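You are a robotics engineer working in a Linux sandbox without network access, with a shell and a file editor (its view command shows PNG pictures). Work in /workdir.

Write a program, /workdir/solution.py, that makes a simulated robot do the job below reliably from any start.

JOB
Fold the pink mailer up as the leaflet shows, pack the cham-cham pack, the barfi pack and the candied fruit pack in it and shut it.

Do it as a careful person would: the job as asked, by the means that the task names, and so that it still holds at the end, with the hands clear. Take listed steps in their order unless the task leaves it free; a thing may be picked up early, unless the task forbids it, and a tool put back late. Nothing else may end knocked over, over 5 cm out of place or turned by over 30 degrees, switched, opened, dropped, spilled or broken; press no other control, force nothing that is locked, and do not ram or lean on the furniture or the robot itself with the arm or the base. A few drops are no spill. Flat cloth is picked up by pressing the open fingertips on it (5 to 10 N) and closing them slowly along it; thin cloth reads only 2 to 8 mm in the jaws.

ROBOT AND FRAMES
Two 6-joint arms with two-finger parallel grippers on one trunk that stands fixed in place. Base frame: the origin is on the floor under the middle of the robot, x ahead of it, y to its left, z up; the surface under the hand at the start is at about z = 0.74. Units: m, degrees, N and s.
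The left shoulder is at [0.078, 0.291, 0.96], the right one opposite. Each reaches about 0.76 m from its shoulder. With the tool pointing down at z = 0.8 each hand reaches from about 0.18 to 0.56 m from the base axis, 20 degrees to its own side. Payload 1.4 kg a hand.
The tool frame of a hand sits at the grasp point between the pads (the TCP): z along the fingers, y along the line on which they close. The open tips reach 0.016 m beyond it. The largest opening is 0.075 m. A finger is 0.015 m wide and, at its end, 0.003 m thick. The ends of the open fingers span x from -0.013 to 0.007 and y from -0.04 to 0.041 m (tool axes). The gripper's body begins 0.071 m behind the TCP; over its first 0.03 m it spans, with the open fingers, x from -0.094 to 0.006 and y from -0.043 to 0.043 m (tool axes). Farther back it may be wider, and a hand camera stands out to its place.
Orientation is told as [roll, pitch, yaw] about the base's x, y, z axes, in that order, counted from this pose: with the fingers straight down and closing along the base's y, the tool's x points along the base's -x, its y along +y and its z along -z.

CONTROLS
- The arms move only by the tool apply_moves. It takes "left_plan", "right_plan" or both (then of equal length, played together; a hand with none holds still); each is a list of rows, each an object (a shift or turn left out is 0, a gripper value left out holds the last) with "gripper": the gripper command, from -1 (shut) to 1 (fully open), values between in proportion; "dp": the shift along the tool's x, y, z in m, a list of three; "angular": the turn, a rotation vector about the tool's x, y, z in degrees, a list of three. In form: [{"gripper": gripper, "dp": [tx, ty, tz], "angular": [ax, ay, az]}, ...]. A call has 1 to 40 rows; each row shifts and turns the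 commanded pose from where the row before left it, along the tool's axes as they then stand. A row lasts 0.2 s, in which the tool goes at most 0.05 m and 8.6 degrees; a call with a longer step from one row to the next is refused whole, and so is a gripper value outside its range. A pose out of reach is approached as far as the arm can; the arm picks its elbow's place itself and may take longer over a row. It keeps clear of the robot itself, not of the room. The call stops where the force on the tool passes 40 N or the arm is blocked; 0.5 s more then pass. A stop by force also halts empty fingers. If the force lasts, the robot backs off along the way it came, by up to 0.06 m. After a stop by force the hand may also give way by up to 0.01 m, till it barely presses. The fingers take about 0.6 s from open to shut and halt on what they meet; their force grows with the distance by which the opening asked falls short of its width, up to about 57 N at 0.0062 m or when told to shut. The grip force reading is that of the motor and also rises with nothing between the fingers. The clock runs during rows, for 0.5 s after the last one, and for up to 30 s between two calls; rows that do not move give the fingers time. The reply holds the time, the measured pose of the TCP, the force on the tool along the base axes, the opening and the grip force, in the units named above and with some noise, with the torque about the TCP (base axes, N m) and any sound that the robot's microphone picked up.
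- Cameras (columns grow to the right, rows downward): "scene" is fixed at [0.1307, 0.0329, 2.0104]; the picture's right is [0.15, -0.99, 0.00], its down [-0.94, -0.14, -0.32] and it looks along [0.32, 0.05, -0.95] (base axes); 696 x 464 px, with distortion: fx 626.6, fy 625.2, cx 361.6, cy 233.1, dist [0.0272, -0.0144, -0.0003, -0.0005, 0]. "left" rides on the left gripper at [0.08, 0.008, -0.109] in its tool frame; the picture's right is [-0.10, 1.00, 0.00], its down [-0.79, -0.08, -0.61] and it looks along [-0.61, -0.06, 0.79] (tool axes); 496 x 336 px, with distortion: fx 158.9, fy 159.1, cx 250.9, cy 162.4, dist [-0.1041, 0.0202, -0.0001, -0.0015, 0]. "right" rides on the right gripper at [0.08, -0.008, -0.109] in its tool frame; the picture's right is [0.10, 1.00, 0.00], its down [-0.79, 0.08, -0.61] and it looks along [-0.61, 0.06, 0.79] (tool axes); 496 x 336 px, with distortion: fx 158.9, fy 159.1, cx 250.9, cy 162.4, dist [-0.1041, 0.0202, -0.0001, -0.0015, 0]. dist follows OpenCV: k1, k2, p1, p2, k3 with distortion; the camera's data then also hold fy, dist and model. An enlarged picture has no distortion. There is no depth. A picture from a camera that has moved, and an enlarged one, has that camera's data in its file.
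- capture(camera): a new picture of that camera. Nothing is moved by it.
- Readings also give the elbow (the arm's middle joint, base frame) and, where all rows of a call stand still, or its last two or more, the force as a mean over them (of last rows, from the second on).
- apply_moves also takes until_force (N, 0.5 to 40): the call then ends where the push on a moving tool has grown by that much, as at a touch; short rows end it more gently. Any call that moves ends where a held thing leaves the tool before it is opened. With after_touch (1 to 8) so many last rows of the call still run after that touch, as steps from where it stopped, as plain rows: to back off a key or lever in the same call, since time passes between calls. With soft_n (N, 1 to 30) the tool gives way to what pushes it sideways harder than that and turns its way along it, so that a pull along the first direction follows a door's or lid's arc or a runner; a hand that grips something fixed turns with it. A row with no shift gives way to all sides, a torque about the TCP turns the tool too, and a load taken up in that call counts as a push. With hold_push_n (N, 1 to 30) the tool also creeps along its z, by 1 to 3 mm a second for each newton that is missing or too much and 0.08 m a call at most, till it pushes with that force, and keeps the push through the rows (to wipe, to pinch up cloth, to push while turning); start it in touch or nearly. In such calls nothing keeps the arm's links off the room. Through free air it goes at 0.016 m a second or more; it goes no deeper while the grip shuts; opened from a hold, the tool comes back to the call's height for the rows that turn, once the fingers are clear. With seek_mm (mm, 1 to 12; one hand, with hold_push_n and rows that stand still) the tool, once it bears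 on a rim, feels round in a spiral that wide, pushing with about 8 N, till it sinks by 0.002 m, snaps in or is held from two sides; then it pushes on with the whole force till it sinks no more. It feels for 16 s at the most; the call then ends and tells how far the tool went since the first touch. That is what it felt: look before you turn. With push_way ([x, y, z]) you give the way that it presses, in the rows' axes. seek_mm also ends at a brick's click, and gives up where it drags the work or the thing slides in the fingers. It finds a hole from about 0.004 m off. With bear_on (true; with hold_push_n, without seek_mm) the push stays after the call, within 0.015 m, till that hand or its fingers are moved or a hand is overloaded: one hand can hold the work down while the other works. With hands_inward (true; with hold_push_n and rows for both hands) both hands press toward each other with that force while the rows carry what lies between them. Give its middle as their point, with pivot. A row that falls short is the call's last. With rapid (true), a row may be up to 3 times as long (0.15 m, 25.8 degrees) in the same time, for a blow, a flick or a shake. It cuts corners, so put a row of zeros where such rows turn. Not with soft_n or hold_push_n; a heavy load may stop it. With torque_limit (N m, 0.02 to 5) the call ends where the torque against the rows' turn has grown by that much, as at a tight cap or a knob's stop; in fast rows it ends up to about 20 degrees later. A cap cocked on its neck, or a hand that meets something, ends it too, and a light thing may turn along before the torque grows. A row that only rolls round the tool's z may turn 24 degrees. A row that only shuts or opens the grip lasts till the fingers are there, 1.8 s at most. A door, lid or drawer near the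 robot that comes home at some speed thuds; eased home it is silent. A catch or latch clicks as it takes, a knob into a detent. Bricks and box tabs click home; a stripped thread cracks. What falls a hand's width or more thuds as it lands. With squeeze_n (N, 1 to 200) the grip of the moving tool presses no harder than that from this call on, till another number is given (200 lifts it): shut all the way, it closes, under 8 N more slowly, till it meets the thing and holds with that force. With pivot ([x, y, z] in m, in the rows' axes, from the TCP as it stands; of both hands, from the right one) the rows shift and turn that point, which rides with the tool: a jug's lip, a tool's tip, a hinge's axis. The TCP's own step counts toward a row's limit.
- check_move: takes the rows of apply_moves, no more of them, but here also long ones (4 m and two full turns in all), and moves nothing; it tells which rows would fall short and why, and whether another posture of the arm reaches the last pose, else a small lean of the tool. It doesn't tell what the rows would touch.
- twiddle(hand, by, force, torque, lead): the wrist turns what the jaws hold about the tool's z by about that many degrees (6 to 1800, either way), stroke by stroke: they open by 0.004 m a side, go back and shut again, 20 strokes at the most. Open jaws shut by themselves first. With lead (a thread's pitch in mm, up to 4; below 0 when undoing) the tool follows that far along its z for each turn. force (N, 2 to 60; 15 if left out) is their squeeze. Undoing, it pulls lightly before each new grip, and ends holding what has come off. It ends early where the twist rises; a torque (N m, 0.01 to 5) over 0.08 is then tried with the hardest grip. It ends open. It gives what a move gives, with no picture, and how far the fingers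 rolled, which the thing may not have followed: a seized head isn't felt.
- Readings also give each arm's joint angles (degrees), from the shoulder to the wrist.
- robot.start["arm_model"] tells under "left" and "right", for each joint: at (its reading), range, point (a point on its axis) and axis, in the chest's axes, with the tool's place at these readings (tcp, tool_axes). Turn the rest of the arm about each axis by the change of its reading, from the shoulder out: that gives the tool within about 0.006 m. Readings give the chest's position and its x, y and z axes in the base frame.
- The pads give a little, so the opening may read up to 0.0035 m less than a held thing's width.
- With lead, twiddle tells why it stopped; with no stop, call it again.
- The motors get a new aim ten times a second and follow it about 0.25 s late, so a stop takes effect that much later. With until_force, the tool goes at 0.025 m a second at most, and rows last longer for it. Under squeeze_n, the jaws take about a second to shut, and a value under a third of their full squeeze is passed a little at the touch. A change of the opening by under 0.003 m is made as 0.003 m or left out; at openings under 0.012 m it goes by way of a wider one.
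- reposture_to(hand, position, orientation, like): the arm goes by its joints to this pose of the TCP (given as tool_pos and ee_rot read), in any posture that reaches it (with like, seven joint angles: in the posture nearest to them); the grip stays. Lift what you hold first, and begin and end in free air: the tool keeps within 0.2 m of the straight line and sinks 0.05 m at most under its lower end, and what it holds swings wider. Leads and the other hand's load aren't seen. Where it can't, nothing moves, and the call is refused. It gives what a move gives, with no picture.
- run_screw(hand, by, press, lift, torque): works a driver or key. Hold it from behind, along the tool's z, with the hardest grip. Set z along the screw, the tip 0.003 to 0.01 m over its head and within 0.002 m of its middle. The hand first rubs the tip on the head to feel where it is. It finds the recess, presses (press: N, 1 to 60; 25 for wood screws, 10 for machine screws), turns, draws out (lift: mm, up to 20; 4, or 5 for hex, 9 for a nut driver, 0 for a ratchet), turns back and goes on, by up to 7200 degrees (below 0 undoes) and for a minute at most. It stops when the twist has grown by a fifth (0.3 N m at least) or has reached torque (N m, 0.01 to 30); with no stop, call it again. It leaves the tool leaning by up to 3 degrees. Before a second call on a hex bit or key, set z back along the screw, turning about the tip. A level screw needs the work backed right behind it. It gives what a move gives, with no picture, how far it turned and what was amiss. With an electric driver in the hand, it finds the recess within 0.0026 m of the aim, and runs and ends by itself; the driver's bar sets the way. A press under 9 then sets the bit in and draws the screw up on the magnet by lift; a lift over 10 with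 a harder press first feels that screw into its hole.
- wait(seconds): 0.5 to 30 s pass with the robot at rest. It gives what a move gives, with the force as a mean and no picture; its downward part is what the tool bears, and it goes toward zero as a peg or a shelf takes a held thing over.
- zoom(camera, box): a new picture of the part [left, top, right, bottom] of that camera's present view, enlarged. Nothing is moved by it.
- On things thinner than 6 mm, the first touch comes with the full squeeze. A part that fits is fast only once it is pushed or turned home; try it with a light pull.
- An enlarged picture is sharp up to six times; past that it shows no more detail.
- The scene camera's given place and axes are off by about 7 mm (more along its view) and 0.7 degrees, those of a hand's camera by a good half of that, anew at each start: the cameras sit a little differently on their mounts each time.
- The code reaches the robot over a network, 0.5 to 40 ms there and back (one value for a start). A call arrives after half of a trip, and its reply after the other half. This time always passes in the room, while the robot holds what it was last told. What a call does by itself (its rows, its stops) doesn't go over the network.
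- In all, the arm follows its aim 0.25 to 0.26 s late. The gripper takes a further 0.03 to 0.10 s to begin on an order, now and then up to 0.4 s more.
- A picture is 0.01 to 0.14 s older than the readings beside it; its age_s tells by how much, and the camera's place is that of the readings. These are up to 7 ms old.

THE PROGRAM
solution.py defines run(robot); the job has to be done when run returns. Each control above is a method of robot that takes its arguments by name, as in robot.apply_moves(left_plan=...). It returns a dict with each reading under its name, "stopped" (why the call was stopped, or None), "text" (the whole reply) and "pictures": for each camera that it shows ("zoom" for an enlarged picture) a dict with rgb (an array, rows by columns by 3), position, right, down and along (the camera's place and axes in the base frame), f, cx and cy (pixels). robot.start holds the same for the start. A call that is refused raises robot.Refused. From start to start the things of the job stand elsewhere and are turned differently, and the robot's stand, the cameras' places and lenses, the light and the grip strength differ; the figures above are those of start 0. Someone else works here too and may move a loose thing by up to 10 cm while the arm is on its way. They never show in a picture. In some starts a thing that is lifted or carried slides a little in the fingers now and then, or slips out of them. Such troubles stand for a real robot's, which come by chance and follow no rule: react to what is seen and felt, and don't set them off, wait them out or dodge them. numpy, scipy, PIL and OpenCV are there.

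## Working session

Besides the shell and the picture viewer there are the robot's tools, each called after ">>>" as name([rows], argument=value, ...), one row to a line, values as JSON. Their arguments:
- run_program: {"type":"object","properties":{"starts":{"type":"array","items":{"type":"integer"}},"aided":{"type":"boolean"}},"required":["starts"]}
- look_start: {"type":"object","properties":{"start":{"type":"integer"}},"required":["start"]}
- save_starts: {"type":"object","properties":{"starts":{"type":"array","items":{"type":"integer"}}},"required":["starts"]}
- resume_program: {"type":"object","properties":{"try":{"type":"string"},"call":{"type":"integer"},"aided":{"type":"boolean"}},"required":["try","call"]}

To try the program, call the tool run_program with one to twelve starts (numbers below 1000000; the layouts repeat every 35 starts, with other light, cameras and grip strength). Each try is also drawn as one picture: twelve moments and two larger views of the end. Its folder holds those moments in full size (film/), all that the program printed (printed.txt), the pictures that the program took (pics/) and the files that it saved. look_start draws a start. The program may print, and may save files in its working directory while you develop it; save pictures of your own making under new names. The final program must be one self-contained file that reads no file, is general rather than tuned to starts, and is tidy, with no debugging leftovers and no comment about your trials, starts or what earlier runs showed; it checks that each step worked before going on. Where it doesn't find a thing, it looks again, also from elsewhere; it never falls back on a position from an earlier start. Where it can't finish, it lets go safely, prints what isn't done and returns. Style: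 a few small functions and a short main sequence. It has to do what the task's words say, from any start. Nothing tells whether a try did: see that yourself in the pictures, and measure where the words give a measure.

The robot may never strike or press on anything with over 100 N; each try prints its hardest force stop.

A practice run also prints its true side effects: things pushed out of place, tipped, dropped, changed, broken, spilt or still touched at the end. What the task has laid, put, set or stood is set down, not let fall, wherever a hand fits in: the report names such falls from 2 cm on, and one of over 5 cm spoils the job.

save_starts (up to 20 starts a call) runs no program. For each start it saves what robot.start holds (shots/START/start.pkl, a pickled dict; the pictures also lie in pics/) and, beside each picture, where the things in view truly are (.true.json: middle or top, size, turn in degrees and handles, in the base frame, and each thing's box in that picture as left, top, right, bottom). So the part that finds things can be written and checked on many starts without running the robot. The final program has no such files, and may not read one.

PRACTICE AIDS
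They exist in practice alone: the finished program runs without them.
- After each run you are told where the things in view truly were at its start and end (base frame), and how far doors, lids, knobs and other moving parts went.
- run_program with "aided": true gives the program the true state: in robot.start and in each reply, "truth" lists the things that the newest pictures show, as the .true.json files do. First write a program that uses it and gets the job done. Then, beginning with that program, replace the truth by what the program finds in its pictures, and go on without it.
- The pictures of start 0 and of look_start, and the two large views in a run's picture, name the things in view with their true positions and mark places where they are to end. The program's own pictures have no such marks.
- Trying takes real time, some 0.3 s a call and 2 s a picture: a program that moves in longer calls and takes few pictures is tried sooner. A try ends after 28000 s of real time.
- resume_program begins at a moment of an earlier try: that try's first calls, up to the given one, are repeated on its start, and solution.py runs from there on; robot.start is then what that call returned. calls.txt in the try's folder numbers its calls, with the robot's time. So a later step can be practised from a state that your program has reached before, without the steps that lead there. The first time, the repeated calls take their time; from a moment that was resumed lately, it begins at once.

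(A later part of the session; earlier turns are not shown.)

View /workdir/view/a.jpg

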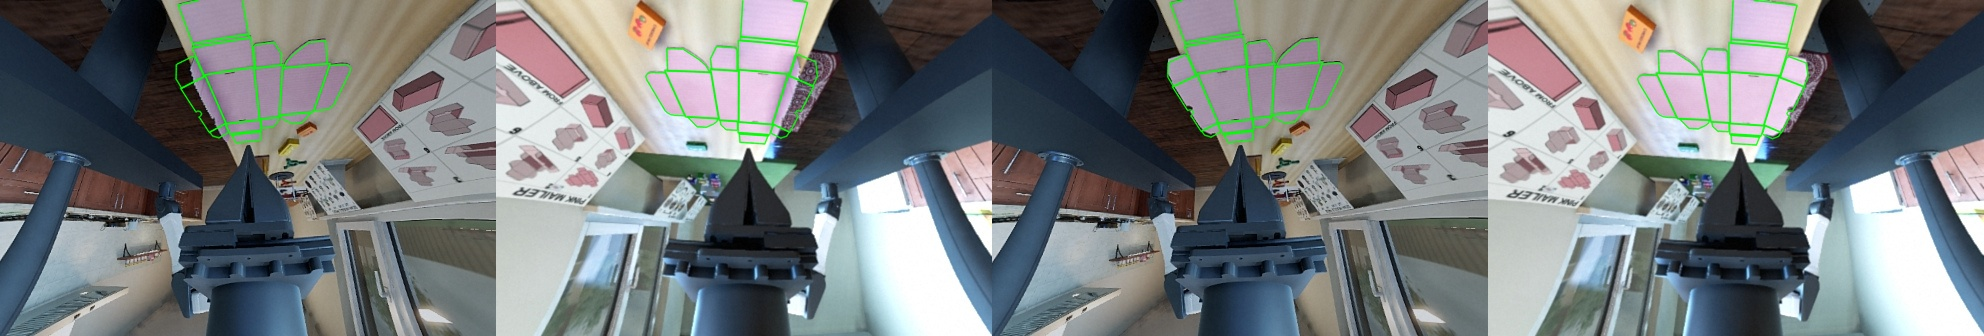

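```bash
cd /workdir; wc -l src/*.py; ls runs | tail -20
```

```text
  396 src/a_core.py
  137 src/b_model.py
  150 src/c_sight.py
  133 src/d_calib.py
  142 src/e_work.py
  213 src/f_packs.py
  335 src/g_fold.py
  151 src/h_lid.py
 1657 total
062_start14
062_start15
062_start19
062_start27
062_start28
062_start29
062_start31
062_start7
062_start9
063_start14
063_start19
063_start34
063_start9
064_start9
065_start1
065_start19
065_start27
065_start31
065_start34
065_start7
```

```bash
cd /workdir; cat src/a_core.py src/b_model.py
```

```text
"""Fold the pink mailer, pack the three packs in it and shut it.

Lengths are in millimetres and angles in degrees. A pose is a 4 x 4 matrix. The mailer's own frame has its
origin under the middle of its floor, u along the long side, v toward the lid and z up.
"""
import re

import cv2
import numpy as np
from scipy.optimize import least_squares
from scipy.spatial.transform import Rotation

TABLE = 740.0
CARD = 3.0
TIP = 16.0
JOINTS = [0, 1, 3, 4, 5, 6]
SAG = np.array([0, 0.05, 0.3, 0.1, 0, 0])
SLACK = 10
STIFFNESS = np.array([80, 80, 80, 10, 10, 10])
X, Y, Z = np.eye(3)


class Failed(Exception):
    """A step did not work out."""


# ---------------------------------------------------------------- poses

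def rot(vector):
    return cv2.Rodrigues(np.radians(np.asarray(vector, float)))[0]


def rot_vector(matrix):
    return np.degrees(Rotation.from_matrix(matrix[:3, :3]).as_rotvec())


def pose(position=(0, 0, 0), rotation=np.eye(3)):
    result = np.eye(4)
    result[:3, :3], result[:3, 3] = rotation, position
    return result


def turn_about(point, vector):
    rotation = rot(vector)
    return pose(point - rotation @ point, rotation)


def nudge(six):
    return pose(six[:3], rot(six[3:]))


def inverse(frame):
    return pose(-frame[:3, :3].T @ frame[:3, 3], frame[:3, :3].T)


def place(frame, points):
    return np.asarray(points, float) @ frame[:3, :3].T + frame[:3, 3]


def unit(vector):
    vector = np.asarray(vector, float)
    return vector / (np.linalg.norm(vector, axis=-1, keepdims=True) + 1e-12)


def blend(a, b, share):
    return pose(a[:3, 3] + share * (b[:3, 3] - a[:3, 3]),
                rot(share * rot_vector(b[:3, :3] @ a[:3, :3].T)) @ a[:3, :3])


def aim(position, fingers, camera):
    """Pose of the fingertips with the fingers along one direction and the camera's stick toward another."""
    z = unit(fingers)
    y = unit(np.cross(z, camera))
    return pose(position, np.column_stack([np.cross(y, z), y, z]))


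def raised(target, height):
    return pose(height * Z) @ target


def polar(centre, radius, angle):
    return np.add(centre, radius * np.array([np.cos(np.radians(angle)), np.sin(np.radians(angle))]))


def slope(angle):
    return np.tan(np.radians(angle))


def wrap(angle):
    return (angle + 180) % 360 - 180


def gap(a, b):
    return np.linalg.norm(a[:3, 3] - b[:3, 3]), np.linalg.norm(rot_vector(a[:3, :3] @ b[:3, :3].T))


# ---------------------------------------------------------------- arms

class Hand:
    """One arm: its kinematics, its calibration and what it was last told."""

    def __init__(self, start, name):
        model = start["arm_model"][name]
        chest = np.array(start["chest position"])
        self.name, self.side = name, 1 if name == "left" else -1
        self.zero, self.range = np.array(model["at"])[JOINTS], np.array(model["range"])[JOINTS]
        self.range[2, 0] = 18
        self.points = 1000 * (np.array(model["point"])[JOINTS] + chest)
        self.axes = unit(np.array(model["axis"])[JOINTS])
        self.tool = pose(1000 * (model["tcp"] + chest), Rotation.from_matrix(np.array(model["tool_axes"]).T).as_matrix())
        self.offsets, self.base = np.zeros(6), np.eye(4)
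        self.lead, self.load, self.doubt, self.opening = np.zeros(6), np.zeros(6), 0.5, 75.0
        self.read(start)
        self.goal, self.command = self.q.copy(), self.reading
        self.mount = inverse(self.tips()) @ camera_pose(start["pictures"][name])

    def read(self, reply):
        rotation = Rotation.from_euler("xyz", reply[self.name + "_ee_rot"], degrees=True).as_matrix()
        self.reading = pose(1000 * np.array(reply[self.name + "_tool_pos"]), rotation @ np.diag([-1, 1, -1]))
        self.q = self.solve(self.reading, np.array(reply[self.name + "_joint angles"])[JOINTS])[0]
        self.width = 1000 * reply[self.name + "_gripper_width"]

    def chain(self, q):
        """Tool pose, joint points and joint axes as the motors reckon them."""
        frame, points, axes = np.eye(4), [], []
        for point, axis, angle in zip(self.points, self.axes, q - self.zero):
            points.append(place(frame, point))
            axes.append(frame[:3, :3] @ axis)
            frame = frame @ turn_about(point, axis * angle)
        return frame @ self.tool, np.array(points), np.array(axes)

    def solve(self, target, q):
        """Joint angles for a tool pose, and by how much they miss it."""
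        for _ in range(40):
            tool, points, axes = self.chain(q)
            error = np.r_[target[:3, 3] - tool[:3, 3], 2 * rot_vector(target[:3, :3] @ tool[:3, :3].T)]
            miss = np.linalg.norm(error)
            if miss < 0.03:
                break
            jacobian = np.vstack([np.radians(np.cross(axes, tool[:3, 3] - points)).T, 2 * axes.T])
            step = np.linalg.solve(jacobian.T @ jacobian + (0.005 + 0.02 * miss) * np.eye(6), jacobian.T @ error)
            q = np.clip(q + step, *self.range.T)
        return q, miss

    def tips(self, q=None):
        """True pose of the point between the fingertips."""
        return self.base @ self.chain((self.q if q is None else q) + self.offsets)[0] @ pose(TIP * Z)

    def joints_for(self, tips, q):
        q, miss = self.solve(inverse(self.base) @ tips @ pose(-TIP * Z), q + self.offsets)
        return q - self.offsets, miss

    def posture_for(self, tips, slack=1):
        """Joint angles for a fingertip pose with the elbow up and the wrist the usual way round, or None."""
        best = (None, slack)
        for roll in (0, -85, 85):
            start = np.array([-20 * self.side, 35, 90, 20, 90, roll], float)
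            best = min(best, self.joints_for(tips, start), key=lambda found: found[1])
            if best[1] < 0.5:
                break
        return best[0]

    def reaches(self, *targets):
        """Whether the arm gets to all these poses with something to spare."""
        for target in targets:
            far = np.linalg.norm(place(target, [-44, 0, -185]) - self.points[1]) > 590
            q = None if far else self.posture_for(target)
            if q is None or q[2] < 28 or abs(q[3]) > 80 or abs(q[5]) > 108:
                return False
        return True

    def route(self, *targets):
        """Fingertip poses along straight lines, turned on the way as the wrist's joints allow."""
        path, q = [], self.goal
        for target in targets:
            end = self.posture_for(target, SLACK)
            if end is None:
                raise Failed(f"the {self.name} hand cannot reach {target[:3, 3].round()}")
            for share in (0.25, 0.5, 0.75, 1):
                path.append(pose(blend(self.tips(q), target, share)[:3, 3], self.tips(q + share * (end - q))[:3, :3]))
            q = end
        return path

    def friction(self, q):
        """How far each joint trails its aim."""
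        points = self.chain(q)[1]
        reach = np.linalg.norm((points[4] - points[0])[:2])
        return np.array([0.31, 0.25 + reach / 700, 0.42, 0.2, 0.48, 0.43])

    def give(self, q, load):
        """How far each joint gives way when the fingertips exert a force (N) and a torque (N m)."""
        tool, points, axes = self.chain(q)
        levers = np.cross(axes, place(tool, TIP * Z) - points) / 1000
        return np.degrees((levers @ load[:3] + axes @ load[3:]) / STIFFNESS)

    def commands(self, path):
        """Tool poses to command so that the soft joints follow a path of fingertip poses, loads and openings."""
        result, q, lead = [], self.goal, self.lead
        for target, load, opening in path:
            new, miss = self.joints_for(target, q)
            if miss > SLACK:
                raise Failed(f"the {self.name} hand cannot reach {target[:3, 3].round()}")
            lead, q = np.clip(lead + (new - q) / 0.12, -1, 1), new
            aimed = np.clip(q + lead * self.friction(q) - SAG + self.give(q, load), *self.range.T)
            result.append((self.chain(aimed)[0], q, lead, load, opening))
        return result

    def resync(self):
        """After a move through free air, correct the record of the commanded pose by where the arm came to rest."""
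        implied = self.chain(self.q + self.lead * self.friction(self.q) - SAG)[0]
        self.command = blend(self.command, implied, self.doubt)
        self.doubt = max(0.15, self.doubt / (1 + self.doubt))


def camera_pose(picture):
    axes = np.column_stack([picture["right"], picture["down"], picture["along"]])
    return pose(1000 * np.array(picture["position"]), Rotation.from_matrix(axes).as_matrix())


def row_between(a, b):
    step = inverse(a) @ b
    return {"dp": (step[:3, 3] / 1000).tolist(), "angular": rot_vector(step).tolist()}


class Rig:
    """The robot with both hands and its cameras."""

    def __init__(self, robot):
        self.robot = robot
        self.left, self.right = self.hands = Hand(robot.start, "left"), Hand(robot.start, "right")
        self.scene = camera_pose(robot.start["pictures"]["scene"])
        self.gains, self.clicks = dict.fromkeys(robot.start["pictures"], 1), 0

    def move(self, plans, step=25.0, grip=None, rest=0, **options):
        """Lead hands through stations, at so many mm a row; plans maps a hand to a station or to a list of them.

        A station is a fingertip pose, or a tuple of such a pose, the load that the hand is to exert there and
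        perhaps its opening.
        """
        def station(hand, target, load=(), opening=None):
            return target, np.r_[load, np.zeros(6)][:6], hand.opening if opening is None else opening

        for hand, opening in (grip or {}).items():
            hand.opening = opening
        plans = {h: [station(h, h.tips(h.goal), h.load)] + [station(h, *(s if isinstance(s, tuple) else [s]))
                                                            for s in (p if isinstance(p, list) else [p])]
                 for h, p in plans.items()}
        length = max(map(len, plans.values()))
        plans = {h: p + p[-1:] * (length - len(p)) for h, p in plans.items()}
        paths = {h: [] for h in plans}
        for i in range(1, length):
            gaps = np.array([[*gap(p[i - 1][0], p[i][0]), np.linalg.norm(p[i][1] - p[i - 1][1])] for p in plans.values()])
            count = max(1, int(np.ceil((gaps / [step, min(7, step), 2.5]).max() - 0.01)))
            for hand, p in plans.items():
                (a, *from_a), (b, *to_b) = p[i - 1:i + 1]
                paths[hand] += [(blend(a, b, t), *(x + t * (y - x) for x, y in zip(from_a, to_b)))
                                for t in np.arange(1, count + 1) / count]
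        self.play(self.in_short_rows({h: h.commands(p + p[-1:] * rest) for h, p in paths.items()}), **options)

    @staticmethod
    def in_short_rows(commands):
        rows = {hand: [] for hand in commands}
        last = {hand: hand.command for hand in commands}
        for steps in zip(*commands.values()):
            gaps = np.array([gap(last[hand], s[0]) for hand, s in zip(commands, steps)]).max(0)
            count = int(max(gaps[0] / 48, gaps[1] / 8.3)) + 1
            for hand, (target, *state) in zip(commands, steps):
                rows[hand] += [(blend(last[hand], target, (k + 1) / count), *state) for k in range(count)]
                last[hand] = target
        return rows

    def play(self, rows, **options):
        """Send the rows, going on after those that fall a little short or after which a grip comes free."""
        while any(rows.values()):
            parts = {hand: steps[:40] for hand, steps in rows.items()}
            plans = {hand.name + "_plan": [dict(row_between(before, s[0]), gripper=s[-1] / 37.5 - 1)
                                           for before, s in zip([hand.command] + [s[0] for s in part], part)]
                     for hand, part in parts.items()}
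            reply = self.robot.apply_moves(**plans, **options)
            self.clicks += "click" in reply["text"]
            stop = re.search(r"row (\d+)", reply["stopped"] or "")
            short = re.search(r"(\w+) hand out of reach.*?row (\d+).*?short by ([\d.]+) m and ([\d.]+) deg", reply["text"])
            played = max(1, int(stop[1] if stop else short[2] if short else 40))
            for hand, part in parts.items():
                before, now = ([(hand.command,)] + part[:played])[-2:]
                hand.command, hand.goal, hand.lead, hand.load, hand.opening = now
                if short and short[1] == hand.name:
                    missing = np.array([1000 * float(short[3]), float(short[4])]) / np.maximum(gap(before[0], now[0]), 1)
                    hand.command, hand.doubt = blend(now[0], before[0], min(1, missing.max())), 1.0
            for hand in self.hands:
                hand.read(reply)
                if reply["stopped"]:
                    hand.command, hand.doubt = hand.reading, 1.0
            if reply["stopped"] and "left the tool" not in reply["stopped"] or short and float(short[3]) > 0.03:
                for hand in self.hands:
                    hand.goal, (hand.lead, hand.load) = hand.q, np.zeros((2, 6))
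                raise Failed(reply["stopped"] or short[0])
            rows = {hand: steps[played:] for hand, steps in rows.items()}
            rows = self.in_short_rows(rows) if stop or short else rows

    def travel(self, targets, grip=None):
        """Take hands through free air to a pose, or through a list of them."""
        routes = {hand: hand.route(*(poses if isinstance(poses, list) else [poses])) for hand, poses in targets.items()}
        self.move(routes, step=35, grip=grip, rest=1)
        for hand in targets:
            hand.resync()

    def grip(self, openings, rest=3, **options):
        """Open or shut the jaws of hands where they are."""
        self.move({hand: (hand.tips(hand.goal), hand.load) for hand in openings}, grip=openings, rest=rest, **options)

    def back_off(self, hands, back=0, up=0):
        """Take the load off hands and draw them back along their fingers, then up."""
        starts = {hand: hand.tips(hand.goal) for hand in hands}
        self.move({hand: [start, start @ pose(-back * Z), raised(start @ pose(-back * Z), up)]
                   for hand, start in starts.items()}, step=15)

    def view(self, hand=None):
        """A new picture of a hand's camera or of the scene camera."""
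        name = hand.name if hand else "scene"
        view = View(self.robot.capture(camera=name)["pictures"][name], name, hand.q if hand else None)
        self.interpret(view)
        return view

    def interpret(self, view):
        """Give a picture the pose and the colour balance that its camera is known to have."""
        hand = {hand.name: hand for hand in self.hands}.get(view.name)
        view.frame = hand.tips(view.q) @ hand.mount if hand else self.scene
        view.gain = self.gains[view.name]


# ---------------------------------------------------------------- pictures

def project(lens, frame, points):
    local = place(inverse(frame), points)
    x, y = (local[..., i] / np.maximum(local[..., 2], 1) for i in (0, 1))
    if "dist" in lens:
        k1, k2, p1, p2 = lens["dist"][:4]
        r = np.minimum(x * x + y * y, 5)
        f = 1 + k1 * r + k2 * r * r
        x, y = x * f + 2 * p1 * x * y + p2 * (r + 2 * x * x), y * f + p1 * (r + 2 * y * y) + 2 * p2 * x * y
    return np.stack([lens["cx"] + lens["f"] * x, lens["cy"] + lens.get("fy", lens["f"]) * y], -1)


class View:
    """A picture with the pose of its camera."""

    def __init__(self, picture, name, q):
        self.name, self.q, self.frame, self.gain = name, q, None, 1
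        self.lens = {key: value for key, value in picture.items() if key != "rgb"}
        self.image = cv2.GaussianBlur(np.asarray(picture["rgb"], np.float32)[..., :3], (0, 0), 0.6)

    def sample(self, pixels):
        """Colours at a grid of pixels; black outside the picture."""
        return cv2.remap(self.image, pixels.astype(np.float32), None, cv2.INTER_LINEAR) * np.float32(self.gain)

    def colours(self, points):
        return self.sample(project(self.lens, self.frame, points))


def ramp(values, low, high):
    return np.clip((values - low) / (high - low), 0, 1)


def magenta(colours):
    return (colours[..., 0] + colours[..., 2]) / 2 - colours[..., 1]


def pinkness(colours):
    return magenta(colours) / (colours.mean(-1) + 25)


def hsv(colours):
    return np.moveaxis(cv2.cvtColor(colours / 255, cv2.COLOR_RGB2HSV), -1, 0)


def in_sight(colours):
    """0 where a picture ends or shows the dark gripper, else 1."""
    hue, saturation, value = hsv(colours)
    return ramp(value, 0.1, 0.2) * ~((abs(hue - 212) < 16) & (value < 0.5) & (saturation > 0.2))


def pink(colours):
    """1 for the mailer's colour, -1 for any other, 0 for no telling."""
    return (2 * ramp(pinkness(colours), 0.025, 0.125) - 1) * in_sight(colours)


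def tinted(low, high, least, slant):
    """The same for a range of hues with a least saturation; in shade the hue falls as the saturation rises."""
    def evidence(colours):
        hue, saturation, _ = hsv(colours)
        hue, shade = (hue + 30) % 360 - 30, np.maximum(0, saturation - least - 0.18)
        share = ramp(hue + slant * shade, low - 4, low + 4) * ramp(hue + 35 * shade, high + 4, high - 4)
        share *= ramp(saturation, least - 0.07, least + 0.07)
        return (2 * share - 1) * in_sight(colours)
    return evidence


# ---------------------------------------------------------------- the mailer

def panels():
    """Name -> (parent, a point of the crease, its axis, outline) in the flat blank, parents first."""
    def both(half):
        return half + [(-u, v) for u, v in half[::-1]]

    ear = [(85, 55), (130, 55), (133.5, 59), (133.5, 92.3), (109, 106.7), (85, 107.4)]
    result = {
        "floor": (None, (0, 0), X, both([(88.3, -51.5), (88.3, 51.5)])),
        "front": ("floor", (0, -51.5), -X, both([(4, -99.6), (8.8, -103.5), (10.5, -109.3), (86, -109.3), (86, -51.5)])),
        "back": ("floor", (0, 51.5), X, both([(86, 51.5), (86, 110)])),
        "lid": ("back", (0, 109.5), X, both([(78, 110), (78, 209.5)])),
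        "flap": ("lid", (0, 209), X, both([(73, 209.5), (73, 242), (70.3, 252), (63, 259.6), (53, 262.3)])),
    }
    for s in (1, -1):
        def side(outline):
            return [(s * u, v) for u, v in outline[::s]]

        result.update({
            ("front ear", s): ("front", (s * 85, 0), -s * Y, side([(u, -v) for u, v in ear[::-1]])),
            ("back ear", s): ("back", (s * 85, 0), -s * Y, side(ear)),
            ("wing", s): ("lid", (s * 76.7, 0), -s * Y, side(
                [(78, 112.7), (93, 118), (106.5, 130), (126.5, 155.7), (126.5, 186.3), (78, 203.3)])),
            ("outer", s): ("floor", (s * 88.3, 0), -s * Y, side([(88.3, -53), (147, -53), (147, 53), (88.3, 53)])),
            ("top", s): (("outer", s), (s * 146.4, 0), -s * Y, side([(147, -49.2), (153.2, -49), (153.2, 49), (147, 49.2)])),
            ("inner", s): (("top", s), (s * 153.2, 0), -s * Y, side([(153.2, -49), (210.6, -46.3), (210.6, 46.3), (153.2, 49)])),
        })
    return {name: (parent, np.array([*point, CARD / 2]), axis, np.array(outline, float))
            for name, (parent, point, axis, outline) in result.items()}


PANELS = panels()


def inside(outline, points):
    """Which of the points lie in the polygon."""
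    (ax, ay), (bx, by) = outline.T, np.roll(outline, -1, 0).T
    x, y = points[..., 0, None], points[..., 1, None]
    crossing = ((ay > y) != (by > y)) & (x < ax + (y - ay) * (bx - ax) / (by - ay + 1e-9))
    return crossing.sum(-1) % 2 == 1


def on_blank(points):
    return np.any([inside(outline, points) for *_, outline in PANELS.values()], 0)


def rim(outline, spacing):
    """Points along a polygon's sides, clear of the corners, with their outward normals."""
    points, normals = [], []
    for a, b in zip(outline, np.roll(outline, -1, 0)):
        length = np.linalg.norm(b - a)
        if length > 6:
            along = (b - a) / length
            for t in np.linspace(2.5, length - 2.5, int(length / spacing) + 1):
                points.append([*(a + t * along), 0])
                normals.append([along[1], -along[0], 0])
    return np.array(points), np.array(normals)


def blank_rim():
    points, normals = (np.vstack(part) for part in zip(*(rim(p[3], 5) for p in PANELS.values())))
    free = ~on_blank(points + 4 * normals) & ~on_blank(points + 1.5 * normals)
    return points[free] + CARD * Z, normals[free]


BLANK_RIM = blank_rim()


def on_table(x, y, angle):
    return pose([x, y, TABLE], rot(angle * Z))


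def angle_of(frame):
    return np.degrees(np.arctan2(frame[1, 0], frame[0, 0]))


class Box:
    """Where the mailer stands and how far each crease is folded."""

    def __init__(self, frame, angles=None):
        self.frame, self.angles = frame, dict.fromkeys(PANELS, 0.0) | (angles or {})

    def bent(self, angles):
        return Box(self.frame, self.angles | angles)

    def following(self, hand):
        """The same mailer, shifted by as much as a hand that grips it stands off its aim."""
        return Box(pose((hand.tips() - hand.tips(hand.goal))[:3, 3] * [1, 1, 0]) @ self.frame, self.angles)

    def panel(self, name):
        """Pose that takes a panel from its place in the flat blank to where it is now."""
        parent, point, axis, _ = PANELS[name]
        return self.frame if parent is None else self.panel(parent) @ turn_about(point, axis * self.angles[name])

    def at(self, point, name="floor"):
        return place(self.panel(name), point)

    def way(self, vector, name="floor"):
        return self.panel(name)[:3, :3] @ np.asarray(vector, float)

    def local(self, point, name):
        """Where a point of a panel is in the mailer's frame."""
        return place(inverse(self.frame), self.at(point, name))

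    def solids(self):
        """The corners of each panel."""
        frames = {None: self.frame}
        for name, (parent, point, axis, outline) in PANELS.items():
            frames[name] = frames[parent] @ turn_about(point, axis * self.angles[name])
            yield place(frames[name], np.column_stack([outline, np.full(len(outline), CARD - 0.5)]))


def flat(frame):
    return list(Box(frame).solids())


def cuboid(frame, size):
    return place(frame, [[x, y, z] for x in (-0.5, 0.5) for y in (-0.5, 0.5) for z in (0, 1)] * np.array(size))


class Pack:
    """A pack's size along u, v and z once it is packed, its colour, its spot in the mailer and where it lies now."""

    def __init__(self, name, size, colour, spot):
        self.name, self.size, self.colour, self.spot, self.frame = name, size, colour, spot, None

    def solids(self, frame=None):
        return [cuboid(self.frame if frame is None else frame, self.size)]


def packs():
    return [Pack("cham-cham pack", (100, 45, 24), tinted(42, 75, 0.36, 35), (9, 13, 3)),
            Pack("barfi pack", (75, 40, 20), tinted(148, 203, 0.26, 200), (-29, 12, 27)),
            Pack("candied fruit pack", (40, 55, 20), tinted(-15, 35, 0.4, 0), (43, 11, 27))]
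```

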